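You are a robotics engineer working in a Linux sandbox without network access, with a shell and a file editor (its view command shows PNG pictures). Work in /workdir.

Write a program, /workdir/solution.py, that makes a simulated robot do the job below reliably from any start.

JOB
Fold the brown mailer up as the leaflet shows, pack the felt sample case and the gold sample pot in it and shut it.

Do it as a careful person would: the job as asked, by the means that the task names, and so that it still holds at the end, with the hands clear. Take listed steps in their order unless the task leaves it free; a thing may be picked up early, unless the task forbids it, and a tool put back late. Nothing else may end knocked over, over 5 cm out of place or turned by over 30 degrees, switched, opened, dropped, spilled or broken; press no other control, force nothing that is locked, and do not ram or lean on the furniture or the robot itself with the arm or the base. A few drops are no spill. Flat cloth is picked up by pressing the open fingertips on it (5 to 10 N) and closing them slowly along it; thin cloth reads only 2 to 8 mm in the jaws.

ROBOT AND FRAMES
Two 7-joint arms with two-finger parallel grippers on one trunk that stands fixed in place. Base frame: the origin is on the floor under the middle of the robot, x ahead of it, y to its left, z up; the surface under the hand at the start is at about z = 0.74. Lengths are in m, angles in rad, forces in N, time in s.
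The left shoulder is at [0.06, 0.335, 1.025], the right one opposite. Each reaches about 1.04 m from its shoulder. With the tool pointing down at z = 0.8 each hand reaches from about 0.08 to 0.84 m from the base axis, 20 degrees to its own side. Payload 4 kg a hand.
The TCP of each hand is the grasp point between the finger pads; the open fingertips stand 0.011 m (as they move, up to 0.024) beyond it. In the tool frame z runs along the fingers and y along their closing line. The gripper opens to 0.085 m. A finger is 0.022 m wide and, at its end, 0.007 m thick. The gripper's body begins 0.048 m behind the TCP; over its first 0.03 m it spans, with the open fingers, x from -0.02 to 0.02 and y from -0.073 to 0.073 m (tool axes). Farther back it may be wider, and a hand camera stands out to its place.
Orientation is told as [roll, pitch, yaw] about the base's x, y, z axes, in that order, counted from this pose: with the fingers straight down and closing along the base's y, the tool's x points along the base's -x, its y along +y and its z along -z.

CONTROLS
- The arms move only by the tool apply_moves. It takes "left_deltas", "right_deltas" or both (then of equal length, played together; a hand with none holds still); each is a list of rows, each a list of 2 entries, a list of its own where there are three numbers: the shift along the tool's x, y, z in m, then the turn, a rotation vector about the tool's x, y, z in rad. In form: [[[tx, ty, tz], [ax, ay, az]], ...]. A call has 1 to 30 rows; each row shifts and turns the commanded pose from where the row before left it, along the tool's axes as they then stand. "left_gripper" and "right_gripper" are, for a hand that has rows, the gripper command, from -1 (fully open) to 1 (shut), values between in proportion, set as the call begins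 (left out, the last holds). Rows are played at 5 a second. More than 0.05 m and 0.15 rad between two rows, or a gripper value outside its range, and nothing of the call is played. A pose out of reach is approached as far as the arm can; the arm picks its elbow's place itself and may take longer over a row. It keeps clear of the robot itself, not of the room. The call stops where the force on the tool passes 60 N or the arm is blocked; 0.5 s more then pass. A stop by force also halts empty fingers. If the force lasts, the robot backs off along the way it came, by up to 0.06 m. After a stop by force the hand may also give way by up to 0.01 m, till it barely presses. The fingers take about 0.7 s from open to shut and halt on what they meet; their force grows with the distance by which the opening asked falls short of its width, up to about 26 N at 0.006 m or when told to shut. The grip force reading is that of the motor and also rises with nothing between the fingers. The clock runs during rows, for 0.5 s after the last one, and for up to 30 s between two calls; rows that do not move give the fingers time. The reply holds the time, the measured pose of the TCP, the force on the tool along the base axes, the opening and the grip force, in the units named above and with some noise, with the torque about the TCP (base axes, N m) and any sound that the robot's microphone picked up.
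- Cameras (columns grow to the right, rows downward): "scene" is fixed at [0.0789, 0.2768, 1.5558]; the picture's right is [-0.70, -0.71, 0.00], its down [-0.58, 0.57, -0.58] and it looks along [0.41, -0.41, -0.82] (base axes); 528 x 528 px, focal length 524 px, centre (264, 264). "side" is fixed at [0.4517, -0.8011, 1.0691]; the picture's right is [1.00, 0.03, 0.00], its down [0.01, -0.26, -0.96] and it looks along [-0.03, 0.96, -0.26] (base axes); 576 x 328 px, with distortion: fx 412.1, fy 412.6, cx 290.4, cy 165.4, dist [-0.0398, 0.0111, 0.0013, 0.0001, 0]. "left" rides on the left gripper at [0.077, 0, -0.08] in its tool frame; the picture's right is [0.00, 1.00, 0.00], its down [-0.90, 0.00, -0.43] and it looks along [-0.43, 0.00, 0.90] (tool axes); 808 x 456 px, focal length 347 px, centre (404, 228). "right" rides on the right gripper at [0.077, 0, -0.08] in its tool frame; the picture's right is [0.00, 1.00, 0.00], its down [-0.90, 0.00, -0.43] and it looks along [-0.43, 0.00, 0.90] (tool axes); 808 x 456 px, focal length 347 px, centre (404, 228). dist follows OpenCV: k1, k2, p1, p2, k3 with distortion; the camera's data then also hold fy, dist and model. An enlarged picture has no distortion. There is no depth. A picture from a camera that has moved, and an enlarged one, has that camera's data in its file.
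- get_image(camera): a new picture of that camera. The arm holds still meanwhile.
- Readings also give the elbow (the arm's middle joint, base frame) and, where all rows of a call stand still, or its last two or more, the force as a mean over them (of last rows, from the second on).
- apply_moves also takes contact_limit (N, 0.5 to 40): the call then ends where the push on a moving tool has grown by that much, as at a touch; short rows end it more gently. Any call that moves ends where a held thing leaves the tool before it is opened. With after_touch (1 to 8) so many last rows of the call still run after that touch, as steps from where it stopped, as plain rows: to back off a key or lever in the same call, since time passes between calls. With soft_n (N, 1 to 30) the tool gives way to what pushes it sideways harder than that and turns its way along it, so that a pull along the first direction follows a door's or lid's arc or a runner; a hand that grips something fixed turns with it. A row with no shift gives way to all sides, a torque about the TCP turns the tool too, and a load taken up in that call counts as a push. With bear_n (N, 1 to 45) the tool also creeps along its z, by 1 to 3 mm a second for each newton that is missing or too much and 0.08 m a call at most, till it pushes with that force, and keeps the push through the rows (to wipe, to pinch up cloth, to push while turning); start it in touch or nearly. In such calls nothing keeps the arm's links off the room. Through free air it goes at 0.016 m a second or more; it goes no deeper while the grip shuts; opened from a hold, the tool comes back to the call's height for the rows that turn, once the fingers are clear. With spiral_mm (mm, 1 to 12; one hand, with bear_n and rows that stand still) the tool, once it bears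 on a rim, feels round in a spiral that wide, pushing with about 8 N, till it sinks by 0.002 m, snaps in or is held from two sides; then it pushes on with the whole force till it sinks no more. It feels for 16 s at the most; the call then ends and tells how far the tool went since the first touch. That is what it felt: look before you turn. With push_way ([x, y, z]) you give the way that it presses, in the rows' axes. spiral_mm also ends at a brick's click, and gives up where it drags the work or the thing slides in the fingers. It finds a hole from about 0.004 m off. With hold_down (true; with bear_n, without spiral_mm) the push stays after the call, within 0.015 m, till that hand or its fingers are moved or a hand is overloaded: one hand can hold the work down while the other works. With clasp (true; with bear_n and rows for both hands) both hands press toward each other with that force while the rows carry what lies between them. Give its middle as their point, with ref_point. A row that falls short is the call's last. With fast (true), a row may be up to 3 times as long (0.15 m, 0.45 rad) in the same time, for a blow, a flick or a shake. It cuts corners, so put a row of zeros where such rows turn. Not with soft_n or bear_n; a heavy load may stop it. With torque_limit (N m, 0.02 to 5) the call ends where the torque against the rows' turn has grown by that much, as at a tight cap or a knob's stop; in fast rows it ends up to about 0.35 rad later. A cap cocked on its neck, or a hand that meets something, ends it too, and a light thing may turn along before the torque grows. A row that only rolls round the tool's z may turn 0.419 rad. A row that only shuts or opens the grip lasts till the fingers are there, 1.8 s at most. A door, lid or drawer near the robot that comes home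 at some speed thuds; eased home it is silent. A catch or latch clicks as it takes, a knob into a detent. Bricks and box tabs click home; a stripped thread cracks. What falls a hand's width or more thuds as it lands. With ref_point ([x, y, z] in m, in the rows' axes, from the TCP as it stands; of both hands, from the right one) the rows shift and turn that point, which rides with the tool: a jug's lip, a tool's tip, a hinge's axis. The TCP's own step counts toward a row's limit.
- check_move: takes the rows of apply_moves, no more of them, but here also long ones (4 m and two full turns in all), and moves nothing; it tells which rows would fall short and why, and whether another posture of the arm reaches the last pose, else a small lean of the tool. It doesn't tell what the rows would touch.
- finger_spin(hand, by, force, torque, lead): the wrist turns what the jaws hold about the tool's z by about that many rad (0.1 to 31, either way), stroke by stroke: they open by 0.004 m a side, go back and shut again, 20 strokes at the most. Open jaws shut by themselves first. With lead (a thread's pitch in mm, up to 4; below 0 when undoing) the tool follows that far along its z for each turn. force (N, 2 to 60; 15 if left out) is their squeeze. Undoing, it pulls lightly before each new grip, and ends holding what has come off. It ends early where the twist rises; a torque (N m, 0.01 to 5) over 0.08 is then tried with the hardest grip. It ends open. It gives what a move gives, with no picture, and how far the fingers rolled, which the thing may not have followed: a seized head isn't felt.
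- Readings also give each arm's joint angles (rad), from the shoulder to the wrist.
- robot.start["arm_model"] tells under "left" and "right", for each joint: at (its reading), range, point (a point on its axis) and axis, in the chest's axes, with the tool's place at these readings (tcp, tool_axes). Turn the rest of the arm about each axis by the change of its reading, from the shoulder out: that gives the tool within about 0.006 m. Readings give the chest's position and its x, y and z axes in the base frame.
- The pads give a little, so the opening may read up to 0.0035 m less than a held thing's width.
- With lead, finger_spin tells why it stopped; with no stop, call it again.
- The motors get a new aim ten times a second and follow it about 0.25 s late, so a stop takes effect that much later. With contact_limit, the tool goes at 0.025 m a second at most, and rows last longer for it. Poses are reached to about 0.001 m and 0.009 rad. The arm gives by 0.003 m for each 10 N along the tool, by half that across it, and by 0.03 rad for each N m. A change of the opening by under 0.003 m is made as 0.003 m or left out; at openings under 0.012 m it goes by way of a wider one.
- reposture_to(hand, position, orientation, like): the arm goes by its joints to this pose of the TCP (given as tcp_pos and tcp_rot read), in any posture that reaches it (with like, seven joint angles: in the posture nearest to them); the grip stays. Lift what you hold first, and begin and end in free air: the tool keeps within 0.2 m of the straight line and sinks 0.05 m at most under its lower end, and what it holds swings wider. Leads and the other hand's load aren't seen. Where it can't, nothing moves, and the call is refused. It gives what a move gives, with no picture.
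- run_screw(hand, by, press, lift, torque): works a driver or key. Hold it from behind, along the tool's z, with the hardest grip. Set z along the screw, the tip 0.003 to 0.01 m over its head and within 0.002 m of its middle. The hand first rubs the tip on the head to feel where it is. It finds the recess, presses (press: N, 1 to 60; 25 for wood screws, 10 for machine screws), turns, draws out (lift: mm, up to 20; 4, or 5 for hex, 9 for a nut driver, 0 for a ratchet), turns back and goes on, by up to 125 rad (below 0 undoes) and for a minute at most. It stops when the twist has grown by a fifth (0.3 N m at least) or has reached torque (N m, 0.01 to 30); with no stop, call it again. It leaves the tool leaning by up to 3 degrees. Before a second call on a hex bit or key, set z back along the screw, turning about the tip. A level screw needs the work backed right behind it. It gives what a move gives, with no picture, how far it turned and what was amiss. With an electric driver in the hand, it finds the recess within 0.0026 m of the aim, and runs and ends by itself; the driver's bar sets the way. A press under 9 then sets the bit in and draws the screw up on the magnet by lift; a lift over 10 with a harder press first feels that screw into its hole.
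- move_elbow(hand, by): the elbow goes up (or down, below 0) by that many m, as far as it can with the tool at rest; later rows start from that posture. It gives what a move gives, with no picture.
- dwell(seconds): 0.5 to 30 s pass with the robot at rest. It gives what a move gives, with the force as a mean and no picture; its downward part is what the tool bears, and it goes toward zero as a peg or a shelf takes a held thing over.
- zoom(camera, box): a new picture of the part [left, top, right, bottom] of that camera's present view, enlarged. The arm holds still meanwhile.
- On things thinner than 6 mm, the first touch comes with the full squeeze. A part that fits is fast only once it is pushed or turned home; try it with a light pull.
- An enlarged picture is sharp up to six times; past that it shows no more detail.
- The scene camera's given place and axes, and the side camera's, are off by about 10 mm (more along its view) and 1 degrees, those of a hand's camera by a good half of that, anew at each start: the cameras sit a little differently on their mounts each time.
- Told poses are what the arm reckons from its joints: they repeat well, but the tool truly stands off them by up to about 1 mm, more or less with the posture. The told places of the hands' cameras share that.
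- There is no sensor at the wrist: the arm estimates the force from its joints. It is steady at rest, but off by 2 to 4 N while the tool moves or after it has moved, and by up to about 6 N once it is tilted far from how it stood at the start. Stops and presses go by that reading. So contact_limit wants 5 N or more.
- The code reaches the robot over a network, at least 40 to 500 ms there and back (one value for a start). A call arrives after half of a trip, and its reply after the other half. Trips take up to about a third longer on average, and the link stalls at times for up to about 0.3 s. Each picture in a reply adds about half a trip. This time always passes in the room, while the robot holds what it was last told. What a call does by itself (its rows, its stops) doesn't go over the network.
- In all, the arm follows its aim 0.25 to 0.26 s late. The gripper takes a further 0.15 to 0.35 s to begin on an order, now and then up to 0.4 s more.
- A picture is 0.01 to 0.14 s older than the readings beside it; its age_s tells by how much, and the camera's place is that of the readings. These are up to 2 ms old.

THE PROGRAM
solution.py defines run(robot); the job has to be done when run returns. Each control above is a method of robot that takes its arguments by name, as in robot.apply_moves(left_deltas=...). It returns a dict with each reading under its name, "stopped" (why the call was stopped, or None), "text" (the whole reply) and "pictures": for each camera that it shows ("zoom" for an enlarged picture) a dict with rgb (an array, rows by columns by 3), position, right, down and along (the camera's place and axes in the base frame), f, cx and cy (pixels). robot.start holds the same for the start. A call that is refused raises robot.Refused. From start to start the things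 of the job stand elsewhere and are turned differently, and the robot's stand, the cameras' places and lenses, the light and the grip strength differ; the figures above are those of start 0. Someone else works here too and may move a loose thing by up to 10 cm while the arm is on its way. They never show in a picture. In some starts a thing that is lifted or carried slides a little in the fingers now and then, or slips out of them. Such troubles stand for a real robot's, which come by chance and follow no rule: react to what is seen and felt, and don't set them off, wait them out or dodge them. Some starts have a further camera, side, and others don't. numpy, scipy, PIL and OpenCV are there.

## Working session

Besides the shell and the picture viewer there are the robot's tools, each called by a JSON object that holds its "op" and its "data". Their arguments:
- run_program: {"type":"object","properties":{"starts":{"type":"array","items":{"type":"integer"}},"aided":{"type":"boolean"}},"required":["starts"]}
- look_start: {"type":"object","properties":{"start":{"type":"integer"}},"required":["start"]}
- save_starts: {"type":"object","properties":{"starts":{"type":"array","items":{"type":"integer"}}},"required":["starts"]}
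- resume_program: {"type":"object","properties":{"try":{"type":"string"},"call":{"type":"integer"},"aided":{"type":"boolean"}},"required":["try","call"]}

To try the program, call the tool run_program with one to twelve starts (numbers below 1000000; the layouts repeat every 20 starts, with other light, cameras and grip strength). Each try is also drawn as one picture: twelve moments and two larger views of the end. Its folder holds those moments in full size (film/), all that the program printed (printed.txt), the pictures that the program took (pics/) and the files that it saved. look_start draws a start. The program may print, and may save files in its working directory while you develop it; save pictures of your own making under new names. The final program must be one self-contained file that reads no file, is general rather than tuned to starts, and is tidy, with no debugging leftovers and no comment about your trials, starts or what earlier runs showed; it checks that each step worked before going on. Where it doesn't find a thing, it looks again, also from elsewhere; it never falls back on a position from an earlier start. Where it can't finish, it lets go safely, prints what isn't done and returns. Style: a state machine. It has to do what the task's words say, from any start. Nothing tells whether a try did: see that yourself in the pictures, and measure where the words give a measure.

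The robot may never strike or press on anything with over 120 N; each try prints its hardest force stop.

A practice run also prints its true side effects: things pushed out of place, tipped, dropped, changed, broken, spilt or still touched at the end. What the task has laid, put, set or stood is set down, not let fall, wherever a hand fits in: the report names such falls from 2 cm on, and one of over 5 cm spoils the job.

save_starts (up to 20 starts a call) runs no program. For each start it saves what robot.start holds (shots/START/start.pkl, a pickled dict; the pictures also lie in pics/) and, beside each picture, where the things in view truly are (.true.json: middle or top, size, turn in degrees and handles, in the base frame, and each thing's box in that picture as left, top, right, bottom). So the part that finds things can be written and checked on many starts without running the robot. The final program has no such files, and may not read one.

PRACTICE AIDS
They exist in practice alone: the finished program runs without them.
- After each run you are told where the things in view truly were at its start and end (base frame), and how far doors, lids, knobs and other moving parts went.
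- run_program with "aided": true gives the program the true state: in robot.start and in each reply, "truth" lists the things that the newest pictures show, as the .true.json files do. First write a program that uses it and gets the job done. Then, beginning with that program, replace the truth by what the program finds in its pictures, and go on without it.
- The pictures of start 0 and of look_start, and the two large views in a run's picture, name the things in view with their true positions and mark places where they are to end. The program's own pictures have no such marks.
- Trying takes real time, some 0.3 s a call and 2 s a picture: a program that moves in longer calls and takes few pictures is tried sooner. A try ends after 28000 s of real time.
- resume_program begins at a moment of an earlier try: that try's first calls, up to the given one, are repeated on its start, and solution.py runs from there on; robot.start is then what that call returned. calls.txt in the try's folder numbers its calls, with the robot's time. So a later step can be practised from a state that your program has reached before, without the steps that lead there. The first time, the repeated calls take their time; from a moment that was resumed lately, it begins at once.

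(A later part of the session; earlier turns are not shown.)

{"op": "run_program", "data": {"starts": [807,809,813,815,816,820,831], "aided": false}}

```text
start 807: the program ran to its end; ended at 1006 s after 566 calls; force stops 0; side effects: none; picture: runs/066_start807/film.png
truly, at the start (base frame, m): brown mailer middle [0.355, -0.041, 0.741], turned -76.0 degrees; felt sample case middle [0.427, 0.255, 0.748], turned 10.0 degrees; brown mailer inside top [0.359, -0.04, 0.743], turned -76.0 degrees; gold sample pot middle [0.643, -0.227, 0.748], turned -121.0 degrees; brown mailer right inner wall middle [0.399, -0.224, 0.741], turned to 0.0 degrees (shut 90.0, open 0.0); brown mailer right wall top middle [0.392, -0.193, 0.741], turned to 0.0 degrees (shut 90.0, open 0.0); brown mailer right back ear middle [0.464, -0.133, 0.741], turned to 0.0 degrees (shut 90.0, open 0.0); brown mailer left back ear middle [0.41, 0.09, 0.741], turned to 0.0 degrees (shut 90.0, open 0.0); brown mailer right outer wall middle [0.384, -0.161, 0.741], turned to -0.0 degrees (shut 90.0, open 0.0); brown mailer left lid wing middle [0.497, 0.1, 0.741], turned to 0.0 degrees (shut 90.0, open 0.0); brown mailer right lid wing middle [0.546, -0.102, 0.741], turned to 0.0 degrees (shut 90.0, open 0.0); brown mailer left wall top middle [0.318, 0.11, 0.741], turned to 0.0 degrees (shut 90.0, open 0.0); brown mailer left inner wall middle [0.311, 0.142, 0.741], turned to 0.0 degrees (shut 90.0, open 0.0); brown mailer left outer wall middle [0.326, 0.078, 0.741], turned to -0.0 degrees (shut 90.0, open 0.0); brown mailer right front ear middle [0.3, -0.173, 0.741], turned to -0.0 degrees (shut 90.0, open 0.0); brown mailer back wall middle [0.439, -0.021, 0.741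], turned to -0.0 degrees (shut 90.0, open 0.0)
truly, at the end (base frame, m): brown mailer middle [0.439, -0.052, 0.741], turned -92.0 degrees; felt sample case middle [0.441, -0.025, 0.751], turned 19.0 degrees; brown mailer inside top [0.443, -0.052, 0.743], turned -92.0 degrees; gold sample pot middle [0.439, -0.089, 0.751], turned -31.0 degrees; brown mailer right wall top middle [0.436, -0.142, 0.801], turned to 86.3 degrees (shut 90.0, open 0.0); brown mailer left wall top middle [0.442, 0.038, 0.801], turned to 90.0 degrees (shut 90.0, open 0.0); brown mailer left outer wall middle [0.442, 0.042, 0.771], turned to 89.5 degrees (shut 90.0, open 0.0); brown mailer right outer wall middle [0.436, -0.145, 0.771], turned to 89.5 degrees (shut 90.0, open 0.0); brown mailer right lid wing middle [0.437, -0.133, 0.776], turned to 91.4 degrees (shut 90.0, open 0.0); brown mailer left lid wing middle [0.442, 0.028, 0.777], turned to 94.8 degrees (shut 90.0, open 0.0); brown mailer right inner wall middle [0.436, -0.138, 0.772], turned to 93.0 degrees (shut 90.0, open 0.0); brown mailer left inner wall middle [0.442, 0.035, 0.772], turned to 89.3 degrees (shut 90.0, open 0.0); brown mailer left back ear middle [0.473, 0.037, 0.769], turned to 89.5 degrees (shut 90.0, open 0.0); brown mailer right front ear middle [0.404, -0.141, 0.77], turned to 89.5 degrees (shut 90.0, open 0.0); brown mailer right back ear middle [0.467, -0.143, 0.769], turned to 89.5 degrees (shut 90.0, open 0.0); brown mailer left front ear middle [0.41, 0.039, 0.77], turned to 89.5 degrees (shut 90.0, open 0.0)
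truly, parts that move: brown mailer right inner wall turns from 90 (shut) to 0 (open) degrees: 0 at the start, -14.4 to 113.7 on the way, 93 at the end; brown mailer right wall top turns from 90 (shut) to 0 (open) degrees: 0 at the start, -3.5 to 94.2 on the way, 86.3 at the end; brown mailer right back ear turns from 90 (shut) to 0 (open) degrees: 0 at the start, -69.2 to 131.3 on the way, 89.5 at the end; brown mailer left back ear turns from 90 (shut) to 0 (open) degrees: 0 at the start, -69.2 to 134.4 on the way, 89.5 at the end; brown mailer right outer wall turns from 90 (shut) to 0 (open) degrees: -0 at the start, -0.1 to 91.2 on the way, 89.5 at the end; brown mailer left lid wing turns from 90 (shut) to 0 (open) degrees: 0 at the start, -0.4 to 172 on the way, 94.8 at the end; brown mailer right lid wing turns from 90 (shut) to 0 (open) degrees: 0 at the start, 0 to 172 on the way, 91.4 at the end; brown mailer left wall top turns from 90 (shut) to 0 (open) degrees: 0 at the start, -3.6 to 98 on the way, 90 at the end
Trouble at 'square the blank': the right hand does not reach
Trouble at 'fold the left ears in': it found no way there; nothing moved
Trouble at 'pack the gold sample pot': the gold sample pot is not in the fingers
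Done: the mailer is folded, packed and shut.

start 809: the program ran to its end; ended at 1073 s after 637 calls; force stops 0; side effects: none; picture: runs/066_start809/film.png
truly, at the start (base frame, m): brown mailer middle [0.5, 0.041, 0.741], turned -124.0 degrees; felt sample case middle [0.378, 0.26, 0.748], turned -16.0 degrees; brown mailer inside top [0.504, 0.039, 0.743], turned -124.0 degrees; gold sample pot middle [0.423, -0.209, 0.748], turned -97.0 degrees; brown mailer right back ear middle [0.507, -0.101, 0.741], turned to 0.0 degrees (shut 90.0, open 0.0); brown mailer right lid wing middle [0.586, -0.14, 0.741], turned to 0.0 degrees (shut 90.0, open 0.0); brown mailer right outer wall middle [0.432, -0.061, 0.741], turned to -0.0 degrees (shut 90.0, open 0.0); brown mailer right wall top middle [0.414, -0.088, 0.741], turned to 0.0 degrees (shut 90.0, open 0.0); brown mailer back wall middle [0.572, -0.006, 0.741], turned to -0.0 degrees (shut 90.0, open 0.0); brown mailer right inner wall middle [0.396, -0.115, 0.741], turned to 0.0 degrees (shut 90.0, open 0.0); brown mailer lid middle [0.642, -0.053, 0.741], turned to -0.0 degrees (shut 90.0, open 0.0); brown mailer left front ear middle [0.493, 0.184, 0.741], turned to -0.0 degrees (shut 90.0, open 0.0); brown mailer tuck flap middle [0.71, -0.097, 0.741], turned to -0.0 degrees (shut 90.0, open 0.0); brown mailer left inner wall middle [0.604, 0.198, 0.741], turned to 0.0 degrees (shut 90.0, open 0.0); brown mailer left wall top middle [0.586, 0.171, 0.741], turned to 0.0 degrees (shut 90.0, open 0.0); brown mailer right front ear middle [0.366, -0.007, 0.741], turned to -0.0 degrees (shut 90.0, open 0.0)
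truly, at the end (base frame, m): brown mailer middle [0.447, -0.061, 0.741], turned -89.0 degrees; felt sample case middle [0.446, -0.035, 0.751], turned -160.0 degrees; brown mailer inside top [0.451, -0.061, 0.743], turned -89.0 degrees; gold sample pot middle [0.449, -0.097, 0.751], turned -58.0 degrees; brown mailer left wall top middle [0.445, 0.029, 0.801], turned to 90.0 degrees (shut 90.0, open 0.0); brown mailer right wall top middle [0.448, -0.151, 0.801], turned to 84.3 degrees (shut 90.0, open 0.0); brown mailer left lid wing middle [0.446, 0.021, 0.777], turned to 90.8 degrees (shut 90.0, open 0.0); brown mailer left outer wall middle [0.445, 0.033, 0.771], turned to 89.5 degrees (shut 90.0, open 0.0); brown mailer right lid wing middle [0.448, -0.143, 0.777], turned to 90.7 degrees (shut 90.0, open 0.0); brown mailer right outer wall middle [0.448, -0.154, 0.771], turned to 89.6 degrees (shut 90.0, open 0.0); brown mailer left inner wall middle [0.445, 0.025, 0.772], turned to 89.3 degrees (shut 90.0, open 0.0); brown mailer right inner wall middle [0.448, -0.147, 0.772], turned to 95.0 degrees (shut 90.0, open 0.0); brown mailer left back ear middle [0.476, 0.03, 0.769], turned to 89.5 degrees (shut 90.0, open 0.0); brown mailer right front ear middle [0.416, -0.152, 0.77], turned to 89.5 degrees (shut 90.0, open 0.0); brown mailer left front ear middle [0.413, 0.029, 0.77], turned to 89.5 degrees (shut 90.0, open 0.0); brown mailer right back ear middle [0.479, -0.15, 0.769], turned to 89.5 degrees (shut 90.0, open 0.0)
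truly, parts that move: brown mailer right back ear turns from 90 (shut) to 0 (open) degrees: 0 at the start, -76.6 to 128.8 on the way, 89.5 at the end; brown mailer right lid wing turns from 90 (shut) to 0 (open) degrees: 0 at the start, 0 to 172 on the way, 90.7 at the end; brown mailer right outer wall turns from 90 (shut) to 0 (open) degrees: -0 at the start, -0.1 to 91.7 on the way, 89.6 at the end; brown mailer right wall top turns from 90 (shut) to 0 (open) degrees: 0 at the start, -3.5 to 94 on the way, 84.3 at the end; brown mailer back wall turns from 90 (shut) to 0 (open) degrees: -0 at the start, -0 to 163 on the way, 91.2 at the end; brown mailer right inner wall turns from 90 (shut) to 0 (open) degrees: 0 at the start, -13.9 to 120 on the way, 95 at the end; brown mailer lid turns from 90 (shut) to 0 (open) degrees: -0 at the start, -23.6 to 91.1 on the way, 91.1 at the end; brown mailer left front ear turns from 90 (shut) to 0 (open) degrees: -0 at the start, -78.9 to 157.8 on the way, 89.5 at the end
Done: the mailer is folded, packed and shut.

start 813: the program ran to its end; ended at 914 s after 518 calls; force stops 0; side effects: none; picture: runs/066_start813/film.png
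truly, at the start (base frame, m): brown mailer middle [0.432, 0.033, 0.741], turned -78.0 degrees; felt sample case middle [0.355, 0.298, 0.748], turned -63.0 degrees; brown mailer inside top [0.436, 0.034, 0.743], turned -78.0 degrees; gold sample pot middle [0.47, -0.259, 0.748], turned -22.0 degrees; brown mailer right inner wall middle [0.47, -0.151, 0.741], turned to 0.0 degrees (shut 90.0, open 0.0); brown mailer right wall top middle [0.463, -0.119, 0.741], turned to 0.0 degrees (shut 90.0, open 0.0); brown mailer right outer wall middle [0.457, -0.087, 0.741], turned to -0.0 degrees (shut 90.0, open 0.0); brown mailer right back ear middle [0.538, -0.062, 0.741], turned to 0.0 degrees (shut 90.0, open 0.0); brown mailer right front ear middle [0.372, -0.096, 0.741], turned to -0.0 degrees (shut 90.0, open 0.0); brown mailer right lid wing middle [0.621, -0.033, 0.741], turned to 0.0 degrees (shut 90.0, open 0.0); brown mailer back wall middle [0.516, 0.051, 0.741], turned to -0.0 degrees (shut 90.0, open 0.0); brown mailer left wall top middle [0.4, 0.186, 0.741], turned to 0.0 degrees (shut 90.0, open 0.0); brown mailer left outer wall middle [0.407, 0.154, 0.741], turned to -0.0 degrees (shut 90.0, open 0.0); brown mailer left inner wall middle [0.393, 0.218, 0.741], turned to 0.0 degrees (shut 90.0, open 0.0); brown mailer lid middle [0.599, 0.068, 0.741], turned to -0.0 degrees (shut 90.0, open 0.0); brown mailer left back ear middle [0.491, 0.163, 0.741], turned to 0.0 degrees (shut 90.0, open 0.0)
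truly, at the end (base frame, m): brown mailer middle [0.448, -0.052, 0.741], turned -92.0 degrees; felt sample case middle [0.449, -0.023, 0.751], turned -162.0 degrees; brown mailer inside top [0.452, -0.052, 0.743], turned -92.0 degrees; gold sample pot middle [0.447, -0.089, 0.751], turned 13.0 degrees; brown mailer left wall top middle [0.452, 0.039, 0.801], turned to 90.5 degrees (shut 90.0, open 0.0); brown mailer right wall top middle [0.445, -0.142, 0.801], turned to 84.9 degrees (shut 90.0, open 0.0); brown mailer left outer wall middle [0.452, 0.042, 0.771], turned to 89.5 degrees (shut 90.0, open 0.0); brown mailer left lid wing middle [0.452, 0.029, 0.777], turned to 94.1 degrees (shut 90.0, open 0.0); brown mailer right outer wall middle [0.445, -0.145, 0.771], turned to 89.5 degrees (shut 90.0, open 0.0); brown mailer right lid wing middle [0.446, -0.133, 0.777], turned to 91.2 degrees (shut 90.0, open 0.0); brown mailer left inner wall middle [0.452, 0.035, 0.771], turned to 88.9 degrees (shut 90.0, open 0.0); brown mailer right inner wall middle [0.445, -0.138, 0.772], turned to 94.4 degrees (shut 90.0, open 0.0); brown mailer left back ear middle [0.483, 0.037, 0.769], turned to 89.5 degrees (shut 90.0, open 0.0); brown mailer left front ear middle [0.42, 0.04, 0.77], turned to 89.5 degrees (shut 90.0, open 0.0); brown mailer right front ear middle [0.413, -0.14, 0.77], turned to 89.5 degrees (shut 90.0, open 0.0); brown mailer right back ear middle [0.476, -0.143, 0.769], turned to 89.5 degrees (shut 90.0, open 0.0)
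truly, parts that move: brown mailer right inner wall turns from 90 (shut) to 0 (open) degrees: 0 at the start, -13.8 to 114.1 on the way, 94.4 at the end; brown mailer right wall top turns from 90 (shut) to 0 (open) degrees: 0 at the start, -3.4 to 94.1 on the way, 84.9 at the end; brown mailer right outer wall turns from 90 (shut) to 0 (open) degrees: -0 at the start, -0.1 to 90.4 on the way, 89.5 at the end; brown mailer right back ear turns from 90 (shut) to 0 (open) degrees: 0 at the start, -78.8 to 130.9 on the way, 89.5 at the end; brown mailer right front ear turns from 90 (shut) to 0 (open) degrees: -0 at the start, -77 to 136 on the way, 89.5 at the end; brown mailer right lid wing turns from 90 (shut) to 0 (open) degrees: 0 at the start, 0 to 172 on the way, 91.2 at the end; brown mailer back wall turns from 90 (shut) to 0 (open) degrees: -0 at the start, -0 to 163 on the way, 91.2 at the end; brown mailer left wall top turns from 90 (shut) to 0 (open) degrees: 0 at the start, -3.7 to 98.1 on the way, 90.5 at the end
Done: the mailer is folded, packed and shut.

start 815: the program ran to its end; ended at 1022 s after 562 calls; force stops 0; side effects: none; picture: runs/066_start815/film.png
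truly, at the start (base frame, m): brown mailer middle [0.425, -0.057, 0.741], turned 8.0 degrees; felt sample case middle [0.584, 0.262, 0.748], turned -128.0 degrees; brown mailer inside top [0.425, -0.053, 0.743], turned 8.0 degrees; gold sample pot middle [0.338, -0.278, 0.748], turned -19.0 degrees; brown mailer right lid wing middle [0.505, 0.127, 0.741], turned to 0.0 degrees (shut 90.0, open 0.0); brown mailer tuck flap middle [0.392, 0.192, 0.741], turned to -0.0 degrees (shut 90.0, open 0.0); brown mailer front wall middle [0.437, -0.142, 0.741], turned to 0.0 degrees (shut 90.0, open 0.0); brown mailer lid middle [0.402, 0.112, 0.741], turned to -0.0 degrees (shut 90.0, open 0.0); brown mailer right front ear middle [0.551, -0.125, 0.741], turned to -0.0 degrees (shut 90.0, open 0.0); brown mailer right back ear middle [0.528, 0.043, 0.741], turned to 0.0 degrees (shut 90.0, open 0.0); brown mailer left front ear middle [0.323, -0.156, 0.741], turned to -0.0 degrees (shut 90.0, open 0.0); brown mailer back wall middle [0.414, 0.029, 0.741], turned to -0.0 degrees (shut 90.0, open 0.0); brown mailer left lid wing middle [0.3, 0.099, 0.741], turned to 0.0 degrees (shut 90.0, open 0.0); brown mailer right outer wall middle [0.547, -0.04, 0.741], turned to -0.0 degrees (shut 90.0, open 0.0); brown mailer right wall top middle [0.58, -0.036, 0.741], turned to 0.0 degrees (shut 90.0, open 0.0); brown mailer left outer wall middle [0.303, -0.073, 0.741], turned to -0.0 degrees (shut 90.0, open 0.0)
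truly, at the end (base frame, m): brown mailer middle [0.451, -0.05, 0.741], turned -91.0 degrees; felt sample case middle [0.452, -0.025, 0.751], turned -162.0 degrees; brown mailer inside top [0.455, -0.05, 0.743], turned -91.0 degrees; gold sample pot middle [0.451, -0.086, 0.751], turned 18.0 degrees; brown mailer left wall top middle [0.453, 0.04, 0.801], turned to 90.3 degrees (shut 90.0, open 0.0); brown mailer right wall top middle [0.45, -0.141, 0.801], turned to 87.6 degrees (shut 90.0, open 0.0); brown mailer left outer wall middle [0.453, 0.043, 0.771], turned to 89.5 degrees (shut 90.0, open 0.0); brown mailer right outer wall middle [0.45, -0.144, 0.771], turned to 89.5 degrees (shut 90.0, open 0.0); brown mailer left lid wing middle [0.453, 0.03, 0.777], turned to 94.2 degrees (shut 90.0, open 0.0); brown mailer right lid wing middle [0.451, -0.132, 0.776], turned to 91.2 degrees (shut 90.0, open 0.0); brown mailer left inner wall middle [0.453, 0.036, 0.771], turned to 89.0 degrees (shut 90.0, open 0.0); brown mailer right inner wall middle [0.45, -0.137, 0.772], turned to 91.7 degrees (shut 90.0, open 0.0); brown mailer right front ear middle [0.418, -0.14, 0.77], turned to 89.5 degrees (shut 90.0, open 0.0); brown mailer left back ear middle [0.484, 0.039, 0.769], turned to 89.5 degrees (shut 90.0, open 0.0); brown mailer left front ear middle [0.421, 0.04, 0.77], turned to 89.5 degrees (shut 90.0, open 0.0); brown mailer right back ear middle [0.481, -0.141, 0.769], turned to 89.5 degrees (shut 90.0, open 0.0)
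truly, parts that move: brown mailer right lid wing turns from 90 (shut) to 0 (open) degrees: 0 at the start, 0 to 172 on the way, 91.2 at the end; brown mailer tuck flap turns from 90 (shut) to 0 (open) degrees: -0 at the start, -28.1 to 117.9 on the way, 88.3 at the end; brown mailer front wall turns from 90 (shut) to 0 (open) degrees: 0 at the start, 0 to 161.3 on the way, 89.2 at the end; brown mailer lid turns from 90 (shut) to 0 (open) degrees: -0 at the start, -24.1 to 91.2 on the way, 91.2 at the end; brown mailer right front ear turns from 90 (shut) to 0 (open) degrees: -0 at the start, -78.8 to 138.5 on the way, 89.5 at the end; brown mailer right back ear turns from 90 (shut) to 0 (open) degrees: 0 at the start, -77.7 to 129.5 on the way, 89.5 at the end; brown mailer left front ear turns from 90 (shut) to 0 (open) degrees: -0 at the start, -78.8 to 152.9 on the way, 89.5 at the end; brown mailer back wall turns from 90 (shut) to 0 (open) degrees: -0 at the start, -0.1 to 162.9 on the way, 91.2 at the end
Done: the mailer is folded, packed and shut.

start 816: the program ran to its end; ended at 805 s after 513 calls; force stops 0; side effects: none; picture: runs/066_start816/film.png
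truly, at the start (base frame, m): brown mailer middle [0.357, -0.049, 0.741], turned -80.0 degrees; felt sample case middle [0.481, 0.205, 0.748], turned -21.0 degrees; brown mailer inside top [0.361, -0.048, 0.743], turned -80.0 degrees; gold sample pot middle [0.504, -0.346, 0.748], turned 149.0 degrees; brown mailer left back ear middle [0.421, 0.078, 0.741], turned to 0.0 degrees (shut 90.0, open 0.0); brown mailer left lid wing middle [0.508, 0.082, 0.741], turned to 0.0 degrees (shut 90.0, open 0.0); brown mailer right back ear middle [0.459, -0.148, 0.741], turned to 0.0 degrees (shut 90.0, open 0.0); brown mailer back wall middle [0.442, -0.035, 0.741], turned to -0.0 degrees (shut 90.0, open 0.0); brown mailer right inner wall middle [0.388, -0.234, 0.741], turned to 0.0 degrees (shut 90.0, open 0.0); brown mailer left outer wall middle [0.336, 0.072, 0.741], turned to -0.0 degrees (shut 90.0, open 0.0); brown mailer lid middle [0.525, -0.021, 0.741], turned to -0.0 degrees (shut 90.0, open 0.0); brown mailer right wall top middle [0.383, -0.203, 0.741], turned to 0.0 degrees (shut 90.0, open 0.0); brown mailer left wall top middle [0.331, 0.105, 0.741], turned to 0.0 degrees (shut 90.0, open 0.0); brown mailer right lid wing middle [0.543, -0.123, 0.741], turned to 0.0 degrees (shut 90.0, open 0.0); brown mailer left inner wall middle [0.326, 0.137, 0.741], turned to 0.0 degrees (shut 90.0, open 0.0); brown mailer right outer wall middle [0.377, -0.17, 0.741], turned to -0.0 degrees (shut 90.0, open 0.0)
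truly, at the end (base frame, m): brown mailer middle [0.437, -0.061, 0.741], turned -90.0 degrees; felt sample case middle [0.441, -0.032, 0.751], turned -161.0 degrees; brown mailer inside top [0.441, -0.061, 0.743], turned -90.0 degrees; gold sample pot middle [0.438, -0.098, 0.751], turned -172.0 degrees; brown mailer left wall top middle [0.437, 0.029, 0.801], turned to 89.9 degrees (shut 90.0, open 0.0); brown mailer right wall top middle [0.437, -0.151, 0.801], turned to 89.7 degrees (shut 90.0, open 0.0); brown mailer left outer wall middle [0.437, 0.033, 0.771], turned to 89.5 degrees (shut 90.0, open 0.0); brown mailer left lid wing middle [0.438, 0.02, 0.777], turned to 93.3 degrees (shut 90.0, open 0.0); brown mailer right outer wall middle [0.437, -0.154, 0.771], turned to 89.5 degrees (shut 90.0, open 0.0); brown mailer right lid wing middle [0.437, -0.142, 0.776], turned to 90.9 degrees (shut 90.0, open 0.0); brown mailer left inner wall middle [0.437, 0.026, 0.772], turned to 89.4 degrees (shut 90.0, open 0.0); brown mailer right inner wall middle [0.437, -0.147, 0.772], turned to 89.6 degrees (shut 90.0, open 0.0); brown mailer left back ear middle [0.468, 0.029, 0.769], turned to 89.5 degrees (shut 90.0, open 0.0); brown mailer right front ear middle [0.405, -0.151, 0.77], turned to 89.5 degrees (shut 90.0, open 0.0); brown mailer left front ear middle [0.405, 0.03, 0.77], turned to 89.5 degrees (shut 90.0, open 0.0); brown mailer right back ear middle [0.468, -0.151, 0.769], turned to 89.5 degrees (shut 90.0, open 0.0)
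truly, parts that move: brown mailer left back ear turns from 90 (shut) to 0 (open) degrees: 0 at the start, -71.2 to 134 on the way, 89.5 at the end; brown mailer left lid wing turns from 90 (shut) to 0 (open) degrees: 0 at the start, -1.4 to 172 on the way, 93.3 at the end; brown mailer right back ear turns from 90 (shut) to 0 (open) degrees: 0 at the start, -71.2 to 130.2 on the way, 89.5 at the end; brown mailer back wall turns from 90 (shut) to 0 (open) degrees: -0 at the start, -0 to 162 on the way, 91.2 at the end; brown mailer right inner wall turns from 90 (shut) to 0 (open) degrees: 0 at the start, -12.2 to 114.4 on the way, 89.6 at the end; brown mailer left outer wall turns from 90 (shut) to 0 (open) degrees: -0 at the start, -1.3 to 90.5 on the way, 89.5 at the end; brown mailer lid turns from 90 (shut) to 0 (open) degrees: -0 at the start, -23.8 to 91.2 on the way, 91.2 at the end; brown mailer right wall top turns from 90 (shut) to 0 (open) degrees: 0 at the start, -3.4 to 94.3 on the way, 89.7 at the end
Done: the mailer is folded, packed and shut.

start 820: the program ran to its end; ended at 813 s after 535 calls; force stops 0; side effects: none; picture: runs/066_start820/film.png
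truly, at the start (base frame, m): brown mailer middle [0.378, -0.091, 0.741], turned -81.0 degrees; felt sample case middle [0.473, 0.232, 0.748], turned 121.0 degrees; brown mailer inside top [0.382, -0.091, 0.743], turned -81.0 degrees; gold sample pot middle [0.528, -0.282, 0.748], turned -175.0 degrees; brown mailer right back ear middle [0.48, -0.191, 0.741], turned to 0.0 degrees (shut 90.0, open 0.0); brown mailer right lid wing middle [0.564, -0.166, 0.741], turned to 0.0 degrees (shut 90.0, open 0.0); brown mailer right inner wall middle [0.409, -0.277, 0.741], turned to 0.0 degrees (shut 90.0, open 0.0); brown mailer right wall top middle [0.403, -0.245, 0.741], turned to 0.0 degrees (shut 90.0, open 0.0); brown mailer right outer wall middle [0.398, -0.213, 0.741], turned to -0.0 degrees (shut 90.0, open 0.0); brown mailer left lid wing middle [0.53, 0.039, 0.741], turned to 0.0 degrees (shut 90.0, open 0.0); brown mailer left back ear middle [0.443, 0.036, 0.741], turned to 0.0 degrees (shut 90.0, open 0.0); brown mailer back wall middle [0.463, -0.077, 0.741], turned to -0.0 degrees (shut 90.0, open 0.0); brown mailer lid middle [0.546, -0.064, 0.741], turned to -0.0 degrees (shut 90.0, open 0.0); brown mailer left inner wall middle [0.347, 0.094, 0.741], turned to 0.0 degrees (shut 90.0, open 0.0); brown mailer left wall top middle [0.352, 0.062, 0.741], turned to 0.0 degrees (shut 90.0, open 0.0); brown mailer right front ear middle [0.313, -0.218, 0.741], turned to -0.0 degrees (shut 90.0, open 0.0)
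truly, at the end (base frame, m): brown mailer middle [0.434, -0.051, 0.741], turned -90.0 degrees; felt sample case middle [0.436, -0.023, 0.751], turned 20.0 degrees; brown mailer inside top [0.438, -0.051, 0.743], turned -90.0 degrees; gold sample pot middle [0.436, -0.09, 0.751], turned -151.0 degrees; brown mailer left wall top middle [0.434, 0.039, 0.801], turned to 89.6 degrees (shut 90.0, open 0.0); brown mailer right wall top middle [0.433, -0.141, 0.801], turned to 81.7 degrees (shut 90.0, open 0.0); brown mailer left lid wing middle [0.435, 0.03, 0.777], turned to 91.8 degrees (shut 90.0, open 0.0); brown mailer left outer wall middle [0.434, 0.043, 0.771], turned to 89.5 degrees (shut 90.0, open 0.0); brown mailer left inner wall middle [0.434, 0.035, 0.772], turned to 89.7 degrees (shut 90.0, open 0.0); brown mailer right outer wall middle [0.433, -0.144, 0.771], turned to 89.6 degrees (shut 90.0, open 0.0); brown mailer right lid wing middle [0.434, -0.133, 0.777], turned to 90.3 degrees (shut 90.0, open 0.0); brown mailer left back ear middle [0.465, 0.039, 0.769], turned to 89.5 degrees (shut 90.0, open 0.0); brown mailer right inner wall middle [0.433, -0.137, 0.772], turned to 97.5 degrees (shut 90.0, open 0.0); brown mailer left front ear middle [0.402, 0.039, 0.77], turned to 89.5 degrees (shut 90.0, open 0.0); brown mailer right front ear middle [0.401, -0.141, 0.77], turned to 89.5 degrees (shut 90.0, open 0.0); brown mailer right back ear middle [0.464, -0.141, 0.769], turned to 89.5 degrees (shut 90.0, open 0.0)
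truly, parts that move: brown mailer right back ear turns from 90 (shut) to 0 (open) degrees: 0 at the start, -70.4 to 128.9 on the way, 89.5 at the end; brown mailer right lid wing turns from 90 (shut) to 0 (open) degrees: 0 at the start, 0 to 172 on the way, 90.3 at the end; brown mailer right inner wall turns from 90 (shut) to 0 (open) degrees: 0 at the start, -12.6 to 119.8 on the way, 97.5 at the end; brown mailer right wall top turns from 90 (shut) to 0 (open) degrees: 0 at the start, -3.3 to 94.9 on the way, 81.7 at the end; brown mailer right outer wall turns from 90 (shut) to 0 (open) degrees: -0 at the start, -0.1 to 91 on the way, 89.6 at the end; brown mailer left lid wing turns from 90 (shut) to 0 (open) degrees: 0 at the start, -1.3 to 172 on the way, 91.8 at the end; brown mailer left back ear turns from 90 (shut) to 0 (open) degrees: 0 at the start, -70.4 to 132.1 on the way, 89.5 at the end; brown mailer back wall turns from 90 (shut) to 0 (open) degrees: -0 at the start, -0 to 161.9 on the way, 91.2 at the end
Done: the mailer is folded, packed and shut.

start 831: the program ran to its end; ended at 993 s after 543 calls; force stops 1, the hardest at 60 N; side effects: none; picture: runs/066_start831/film.png
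truly, at the start (base frame, m): brown mailer middle [0.409, 0.033, 0.741], turned -64.0 degrees; felt sample case middle [0.542, 0.312, 0.748], turned -83.0 degrees; brown mailer inside top [0.412, 0.035, 0.743], turned -64.0 degrees; gold sample pot middle [0.489, -0.285, 0.748], turned 68.0 degrees; brown mailer left lid wing middle [0.517, 0.201, 0.741], turned to 0.0 degrees (shut 90.0, open 0.0); brown mailer left back ear middle [0.434, 0.174, 0.741], turned to 0.0 degrees (shut 90.0, open 0.0); brown mailer lid middle [0.562, 0.108, 0.741], turned to -0.0 degrees (shut 90.0, open 0.0); brown mailer back wall middle [0.486, 0.071, 0.741], turned to -0.0 degrees (shut 90.0, open 0.0); brown mailer tuck flap middle [0.634, 0.143, 0.741], turned to -0.0 degrees (shut 90.0, open 0.0); brown mailer left outer wall middle [0.355, 0.144, 0.741], turned to -0.0 degrees (shut 90.0, open 0.0); brown mailer left wall top middle [0.34, 0.173, 0.741], turned to 0.0 degrees (shut 90.0, open 0.0); brown mailer left inner wall middle [0.326, 0.202, 0.741], turned to 0.0 degrees (shut 90.0, open 0.0); brown mailer right lid wing middle [0.608, 0.015, 0.741], turned to 0.0 degrees (shut 90.0, open 0.0); brown mailer right wall top middle [0.477, -0.107, 0.741], turned to 0.0 degrees (shut 90.0, open 0.0); brown mailer right inner wall middle [0.491, -0.136, 0.741], turned to 0.0 degrees (shut 90.0, open 0.0); brown mailer right front ear middle [0.383, -0.107, 0.741], turned to -0.0 degrees (shut 90.0, open 0.0)
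truly, at the end (base frame, m): brown mailer middle [0.439, -0.052, 0.741], turned -92.0 degrees; felt sample case middle [0.441, -0.023, 0.751], turned -162.0 degrees; brown mailer inside top [0.443, -0.052, 0.743], turned -92.0 degrees; gold sample pot middle [0.437, -0.088, 0.751], turned 89.0 degrees; brown mailer left wall top middle [0.442, 0.039, 0.801], turned to 90.3 degrees (shut 90.0, open 0.0); brown mailer right wall top middle [0.436, -0.142, 0.801], turned to 87.9 degrees (shut 90.0, open 0.0); brown mailer left outer wall middle [0.442, 0.042, 0.771], turned to 89.5 degrees (shut 90.0, open 0.0); brown mailer left lid wing middle [0.442, 0.029, 0.777], turned to 94.4 degrees (shut 90.0, open 0.0); brown mailer right outer wall middle [0.436, -0.145, 0.771], turned to 89.5 degrees (shut 90.0, open 0.0); brown mailer right lid wing middle [0.437, -0.133, 0.776], turned to 91.5 degrees (shut 90.0, open 0.0); brown mailer left inner wall middle [0.442, 0.035, 0.771], turned to 89.0 degrees (shut 90.0, open 0.0); brown mailer right inner wall middle [0.436, -0.138, 0.772], turned to 91.4 degrees (shut 90.0, open 0.0); brown mailer left back ear middle [0.473, 0.038, 0.769], turned to 89.5 degrees (shut 90.0, open 0.0); brown mailer left front ear middle [0.41, 0.04, 0.77], turned to 89.5 degrees (shut 90.0, open 0.0); brown mailer right front ear middle [0.404, -0.141, 0.77], turned to 89.5 degrees (shut 90.0, open 0.0); brown mailer right back ear middle [0.467, -0.143, 0.769], turned to 89.5 degrees (shut 90.0, open 0.0)
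truly, parts that move: brown mailer left lid wing turns from 90 (shut) to 0 (open) degrees: 0 at the start, -1.5 to 172 on the way, 94.4 at the end; brown mailer left back ear turns from 90 (shut) to 0 (open) degrees: 0 at the start, -71 to 135 on the way, 89.5 at the end; brown mailer lid turns from 90 (shut) to 0 (open) degrees: -0 at the start, -23.3 to 91.3 on the way, 91.2 at the end; brown mailer back wall turns from 90 (shut) to 0 (open) degrees: -0 at the start, -0 to 161.9 on the way, 91.2 at the end; brown mailer tuck flap turns from 90 (shut) to 0 (open) degrees: -0 at the start, -27.5 to 115.8 on the way, 88.3 at the end; brown mailer left outer wall turns from 90 (shut) to 0 (open) degrees: -0 at the start, -0.3 to 90.5 on the way, 89.5 at the end; brown mailer left wall top turns from 90 (shut) to 0 (open) degrees: 0 at the start, -3.5 to 98 on the way, 90.3 at the end; brown mailer left inner wall turns from 90 (shut) to 0 (open) degrees: 0 at the start, -13.2 to 108.3 on the way, 89 at the end
Trouble at 'roll the left wall in': stopped in row 1 (left hand): the force on the tool passed its limit at 60 N (the readings are from after the stop); the commanded pose is now the measured one
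Done: the mailer is folded, packed and shut.
```

```bash
cd /workdir; grep -n -i "stop" runs/066_start831/calls.txt | cut -c1-200 | head -30; head -3 runs/066_start831/calls.txt | cut -c1-300; echo; tail -32 runs/064_start706/log.txt | cut -c1-260
```

```text
1 0.2 s get_image
2 0.9 s get_image
3 3.3 s move_elbow

    see #496 True 1 [ 0.2 -0.5 -0.1] n291 e1.0 b0.001 d0.2 0.7s
    see #499 True 1 [ 0.3 -0.9 -0.2] n221 e1.0 b0.000 d0.2 0.6s
  behind   #503 t743 [439 -60] -91.0 0 front89 back89 rbe90 rtop86 lfe90 lbe90 lout90 ltop93 lin88 L[1,-1,-1]w10 R[0,2,-3]w0 E289 q6 [0.1 0.4]
  flat     #504 t747 [444 -59] -88.0 1 front89 back85 lid-13 rbe90 rwing172 rtop86 lfe90 lbe90 lout90 ltop93 lin88 L[4,1,0]w10 R[-6,0,-2]w0 E59 q6 [0.1 0.6]
  wing     #505 t750 [439 -60] -90.0 0 front89 back89 rfe90 rwing90 rtop86 lfe90 lbe90 lout90 ltop93 lin88 L[1,0,0]w10 R[0,2,-3]w0 E59 q6 [0.1 1.2]
    see #510 True 1 [ 0.3 -1.  -0.3] n236 e1.2 b0.000 d0.2 0.5s
  # 515 move_e l E 295 [ 0.2  0.6  0.2  1.7 -0.7  1.2  0.4]
  behind   #517 t767 [440 -59] -91.0 0 front89 back89 rfe90 rbe90 rwing90 rout90 rtop86 rin94 lbe90 ltop91 L[1,0,-1]w0 R[-3,1,-2]w10 E295 q6 [ 0.1 -0.2]
  flat     #522 t774 [445 -61] -93.0 1 front90 lid-13 rfe90 rbe90 rwing90 rout90 rtop86 rin95 lbe90 lwing172 ltop91 L[-4,2,-1]w0 R[0,1,0]w10 E287 q6 [ 0.2 -0.2] missl[-3,0,-1,0,0,0]
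  # 525 move_e l E 300 [ 0.2  0.5 -0.1  2.1 -1.2  0.6  0.8]
  # 527 move_e l E 314 [ 0.1  0.4  0.   2.1 -0.9  0.8  0.6]
  wing     #527 t780 [440 -60] -91.0 0 front90 back89 rfe90 rbe90 rwing90 rout90 rtop86 rin95 lfe90 lwing93 ltop91 L[1,-1,-2]w0 R[0,2,-2]w10 E315 q6 [ 0.3 -0.2]
    see #536 True 1 [ 0.4 -0.4 -0.2] n282 e1.0 b0.001 d0.2 1.2s
14 the wings in #536 t791 [440 -60] -91.0 0 rwing90 rout90 rtop84 rin95 lfe90 lbe90 lwing93 lout90 ltop91 lin88 L[0,-1,0]w85 R[-3,2,-3]w85 E314 q6 [ 0.8 -0.2]
    see #538 True 1 [ 0.4 -0.3 -0.2] n280 e1.0 b0.001 d0.2 1.2s
    see #542 True 1 [ 0.8 -0.2 -0.3] n268 e1.0 b0.005 d0.2 0.7s
  tuck     #550 t815 [442 -60] -91.0 0 front90 back84 lid-25 tuck94 rwing90 rtop84 lfe90 lbe90 lwing93 lout90 ltop91 lin89 L[5,-1,0]w10 R[-7,3,5]w3 E299 q6 [ 0.1 -1. ] missr[0,1,3,0,0,-1]
    see #561 True 1 [ 0.5 -0.4 -0. ] n343 e1.0 b0.003 d0.2 0.9s
15 he tuck flap #562 t830 [440 -60] -91.0 0 lid-8 tuck46 rfe90 rbe90 rwing90 rout90 rtop84 rin95 lwing93 lout90 ltop90 lin90 L[0,-1,-1]w85 R[-2,3,0]w85 E259 q6 [0.1 0. ]
    see #565 True 1 [ 0.5 -0.5 -0.3] n310 e0.9 b0.001 d0.2 0.6s
  # 568 move_e l E 299 [ 0.1  0.9 -0.   1.5 -0.8  1.1  0.4]
    see #570 True 1 [ 1.8 -0.7 -1. ] n192 e0.7 b0.000 d0.3 0.6s
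  closing  #572 t850 [443 -58] -92.0 0 front90 back91 lid51 tuck107 rwing90 rtop84 lfe90 lbe90 lwing93 lout90 ltop90 lin90 L[2,0,-1]w0 R[-7,2,4]w51 E299 q6 [0.3 1. ] missr[-3,1,1,0,0,0]
  bent     #574 t851 [443 -59] -91.0 0 front90 back91 lid51 tuck116 rwing90 rtop84 lfe90 lbe90 lwing93 lout90 ltop90 lin90 L[3,0,-1]w0 R[-8,1,4]w51 E299 q6 [0.9 1. ] missr[-3,2,2,0,0,0]
  closing  #575 t853 [443 -59] -91.0 0 front90 back91 lid70 tuck115 rwing90 rtop84 lfe90 lbe90 lwing93 lout90 ltop90 lin90 L[3,0,0]w0 R[-5,3,6]w52 E299 q6 [0.9 0.6] missr[0,1,3,0,-1,0]
  closing  #576 t854 [442 -59] -91.0 0 front90 back91 lid74 tuck102 rwing90 rtop84 lfe90 lbe90 lwing93 lout90 ltop90 lin90 L[2,0,0]w0 R[-2,2,4]w63 E298 q6 [0.9 0.7]
  pressed  #578 t857 [440 -58] -91.0 0 front89 back91 lid87 tuck93 rwing90 rtop84 lfe90 lbe90 lwing93 lout90 ltop90 lin90 L[0,0,-1]w0 R[-2,2,3]w86 E298 q6 [0.9 0.7]
  # 582 move_e l E 303 [ 0.1  0.9 -0.   1.4 -0.7  1.1  0.4]
    see #588 True 1 [ 0.3 -0.4 -0.1] n487 e0.7 b0.000 d0.2 0.9s
  home     #590 t876 [440 -58] -91.0 0 front89 back91 lid91 tuck88 rfe90 rwing90 rtop84 rin95 lfe90 lwing93 ltop90 lin90 L[0,0,-2]w85 R[-2,1,1]w0 E304 q6 [0.9 0.7]
    see #595 True 1 [ 0.3 -0.7 -0.1] n470 e0.8 b0.000 d0.2 1.2s
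16 shut the lid #596 t882 [440 -58] -91.0 0 rfe90 rbe90 rwing90 rout90 rtop84 rin95 lfe90 lbe90 lwing92 lout90 ltop90 lin90 L[-1,0,-1]w85 R[-2,2,-1]w85 E258 q6 [1.2 1. ]
```

```bash
cd /workdir; cat dev/rj.py | cut -c1-260
```

```text
# ---- development helpers
import pickle, time
from PIL import Image
LOG=open('log.txt','w',buffering=1)
def log(*a): print(*a,file=LOG)
LONG={n:n+{'front':' wall','back':' wall','tuck':' flap','outer':' wall','inner':' wall'}.get(n.split()[-1],'') for n in PANELS if 'tab' not in n and n!='base'}
for _s in('left','right'): LONG[_s+' wing']=_s+' lid wing'; LONG[_s+' top']=_s+' wall top'
def short(n): w=n.split(); return n if len(w)==1 else w[0][0]+{'front':'fe','back':'be','outer':'out','inner':'in'}.get(w[1],w[1])
class Spy:
    def __init__(s,robot): s.r=robot; s.start=robot.start; s.Refused=robot.Refused; s.n=0; s.elb=0; s.q6=[9,9]; s.T={}; s.F=0
    def __getattr__(s,k):
        def call(**a):
            q=getattr(s.r,k)(**a); s.n+=1
            if 'left_elbow' in q:
                s.elb=max(s.elb,q['left_elbow'][1]*1000); s.q6=[min(m,q[h+'_joint angles'][5]) for m,h in zip(s.q6,('left','right'))]; s.T={}
            s.T.update({t['name'].replace('brown mailer ',''):t for t in q.get('truth',[])})
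            if k in('move_elbow','reposture_to'): log('  #',s.n,k[:6],a['hand'][0],'E',round(q['left_elbow'][1]*1000),np.round(q[a['hand']+'_joint angles'],1))
            if k not in('get_image','zoom'):
                for l in q['text'].split('\n'):
                    if l.strip() and not l.startswith(('time','left_','right_','chest','left joints','right joints')) and not any(x in l for x in('as much as was asked','stops so far','left the tool','hardest press')) and k!='move_elbow' and not('contact_limit
            return q
        return call
def true_pose(T):
    b=T['brown mailer']; K={'front wall':(0,-56.5),'back wall':(0,56.5),'left outer wall':(-93.2,0),'right outer wall':(93.2,0)}
    for k,sg in(('left',-1),('right',1)):
        if abs(T.get(k+' outer wall',{}).get('now',9))<1: K[k+' wall top']=(sg*152.3,0); K[k+' inner wall']=(sg*159.1,0)
    def f(p):
        F=Frame(p[0],p[1],0,p[2]); e=[F.world([*v,0])[:2]-np.array(T[k]['pivot'][:2])*1000 for k,v in K.items() if k in T]
        return np.concatenate(e+[p[:2]-np.array(b['centre'][:2])*1000,[p[2]-b['yaw']]])
    return least_squares(f,[b['centre'][0]*1000,b['centre'][1]*1000,b['yaw']]).x
def true_angles(T): return {n:T[l]['now'] for n,l in LONG.items() if l in T}
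def run(robot):
    global Fit
    S=Spy(robot); J=Job(S); A=J.arms; F=J.folder; imgs=[]; tracks=[]; cams={}; H={None:None,'left':J.left,'right':J.right}; nm=lambda h:h and h.name
    def snap(tag):
        name='side' if 'side' in robot.start.get('pictures',{}) else 'scene'
        if name not in cams: cams[name]=S.get_image(camera=name)['pictures'][name]
        c=cams[name]; d=(F.frame.origin+[30,0,90])/1000-c['position']; z=d@c['along']; u=d@c['right']/z*c['f']+c['cx']; v=d@c['down']/z*c['f']+c['cy']; h=.17/z*c['f']; Hh,W=c['rgb'].shape[:2]
        im=S.zoom(camera=name,box=[max(0,int(u-h*1.25)),max(0,int(v-h)),min(W-1,int(u+h*1.25)),min(Hh-1,int(v+h))])['pictures']['zoom']['rgb']
        im=cv2.resize(im,(400,320),interpolation=cv2.INTER_AREA); im=np.clip(im*(130/np.median(im)),0,255).astype('uint8'); cv2.putText(im,tag,(4,16),0,0.55,(255,0,0),2); imgs.append(im)
        f=imgs+[im*0]*(-len(imgs)%5); Image.fromarray(np.vstack([np.hstack(f[i:i+5]) for i in range(0,len(f),5)])).save('sheet.jpg',quality=88)
    def line(tag):
        T=S.T; b=T.get('brown mailer')
        log(f'{tag:10s} #{S.n} t{A.reply["time"]:.0f}',*([np.round(np.array(b['centre'][:2])*1000).astype(int),b['yaw'],b['tilt']] if b else []),' '.join(f'{short(k)}{a:.0f}' for k,a in (true_angles(T) or J.angles).items() if abs(a)>2),
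            *[f'{h.name[0].upper()}{h.force.round().astype(int).tolist()}w{h.opening:.0f}'.replace(' ','') for h in A.hands],f'E{S.elb:.0f} q6',np.round(S.q6,1),*[f'miss{h.name[0]}{(h.pose-h.aim).round().astype(int).tolist()}'.replace(' ','') for h in A.hands 
    def note(tag):
        if tag in NOTES: snap(tag)
        line('  '+tag)
        ta=true_angles(S.T)
        if tag in('shut','touch','press','open','light') and 'brown mailer' in S.T:
            sd='right' if not J.latched else 'left'; hp=A.left if sd=='right' else A.right; k=1 if sd=='right' else -1
            if sd+' top' in ta and sd+' inner' in ta:
                t,i=ta[sd+' top'],ta[sd+' inner']; tf=table_frame(true_pose(S.T)); ed=tf.local(hp.pose[:3]+tool_axes(hp.pose)@[0,0,tip_length(0)+1]+leaning(hp.pose[4:])@tf.axes@[-7*k,0,0])
                log(f'  = {tag:6s} top{t} in{i} tabx{93.2-6.8*sin(t)-59.9*sin(180-t-i):.1f} z{60.5+6.8*cos(t)-59.9*cos(180-t-i):.1f} f{ta.get("front")} b{ta.get("back")} tilt{S.T["brown mailer"]["tilt"]} edge({k*ed[0]:.1f},{ed[2]:.1f}) F{hp.force.round().astyp
    F.note=note; track=J.track; plain=Fit; fits=[]
    def Fit(*a): fits.append(plain(*a)); return fits[-1]
    def tr(views,unsure):
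        before=(F.frame.pose,dict(J.angles)); fits.clear(); t0=time.process_time(); ok=track(views,unsure); T=S.T; f=fits[-1] if not ok else next(x for x in fits if x.angles is J.angles)
        tp=true_pose(T) if 'brown mailer' in T else None; ta=true_angles(T)
        tracks.append(dict(n=S.n,cams=[(nm(h),v.position,v.axes) for v in views for h in A.hands if J.cameras[h] is v.camera],before=before,unsure=unsure,true=(tp,ta),latched=set(J.latched),open={h.name:h.opening for h in A.hands},cal={h.name:vars(J.cameras[h]
        pickle.dump(tracks,open('tracks.pkl','wb'))
        e=f.pose-tp if tp is not None else f.pose; off={k:(round(f.angles.get(k,0)),round(a)) for k,a in ta.items() if abs(f.angles.get(k,0)-a)>(8 if k in unsure else 20)}
        log(f'    see #{S.n}',ok,len(fits),e.round(1),f'n{f.points} e{0.0:.1f} b{f.bare:.3f} d{f.doubt.max():.1f} {time.process_time()-t0:.1f}s',*[f'{short(k)}{v}'.replace(' ','') for k,v in off.items()],*([f'{short(k)}{f.angles[k]:.0f}' for k in unsure] if tp
        if HELP and tp is not None and(not ok or abs(e).max()>4 or any(k in unsure and abs(v[0]-v[1])>25 for k,v in off.items())):
            log('    HELPED'); F.frame=table_frame(tp); J.angles={**J.angles,**{k:a for k,a in ta.items() if abs(a)>2 or k in J.angles}}; return True
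        return ok
    J.track=tr; spot=J.spot
    def sp(item,views):
        ok=spot(item,views); t=S.T.get(item.name)
        log('    spot',item.name[-4:],ok,*([item.pose.round(1)] if ok else []),*([np.array(t['centre'])*1000,t['yaw'],t.get('tilt')] if t else [])); return ok
    J.spot=sp; names=list(J.states)
    def dump(i):
        pickle.dump((S.n,i,[vars(h) for h in A.hands],[vars(J.cameras[h]) for h in A.hands],J.angles,J.latched,vars(J.chart) if J.chart else None,*[x and x.pose for x in(J.first,J.second,F.frame)],nm(F.holder),F.held,nm(F.clamper),[(t.pose,nm(t.hand)) for t in
    first=0
    if RESUME:
        import base64,zlib
        S.n,first,hs,cs,J.angles,J.latched,ch,a,b,c,ho,F.held,cl,its=pickle.loads(zlib.decompress(base64.b64decode(RESUME))); J.first,J.second,F.frame=map(table_frame,(a,b,c)); J.angles={**dict.fromkeys(PANELS,0),**J.angles}
        J.chart=Chart.__new__(Chart); vars(J.chart).update(ch); F.holder,F.clamper=H[ho],H[cl]
        for h,v,c in zip(A.hands,hs,cs): vars(h).update(v); vars(J.cameras[h]).update(c)
        for t,(p,h) in zip((J.case,J.pot),its): t.pose,t.hand=p,H[h]
    if FIRST is not None: first=FIRST
    if RESUME: J.folded={k for k,a in J.angles.items() if a>50 and ('wing' in k or 'ear' in k)}
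    exec(PATCH,globals(),dict(J=J,F=F,A=A,S=S,log=log,line=line,snap=snap))
    seen=set()
    def wrap(i,act):
        def go():
            if i>LAST: raise StopIteration
            if i not in seen: dump(i)
            seen.add(i); act()
            if i in SNAPS: snap(f'{i} {names[i][-16:]}')
            line(f'{i} {names[i][-12:]}')
            if i==0: log('    plan',F.frame.pose.round(),J.first.pose,J.second.pose,[c.mount.round(1) for c in J.cameras.values()])
        return go
    J.states={k:(wrap(i,v[0]),v[1] if v[1] in names[first:] else None) for i,(k,v) in enumerate(J.states.items()) if i>=first}
    retreat=J.retreat
    def rt():
        import sys; log('TROUBLE',sys.exc_info()[1]); snap('TROUBLE'); line('trouble'); log('    q',np.round(A.reply['left_joint angles'],1),np.round(A.reply['right_joint angles'],1)); retreat()
    J.retreat=rt
    try: J.run()
    except StopIteration: pass
```

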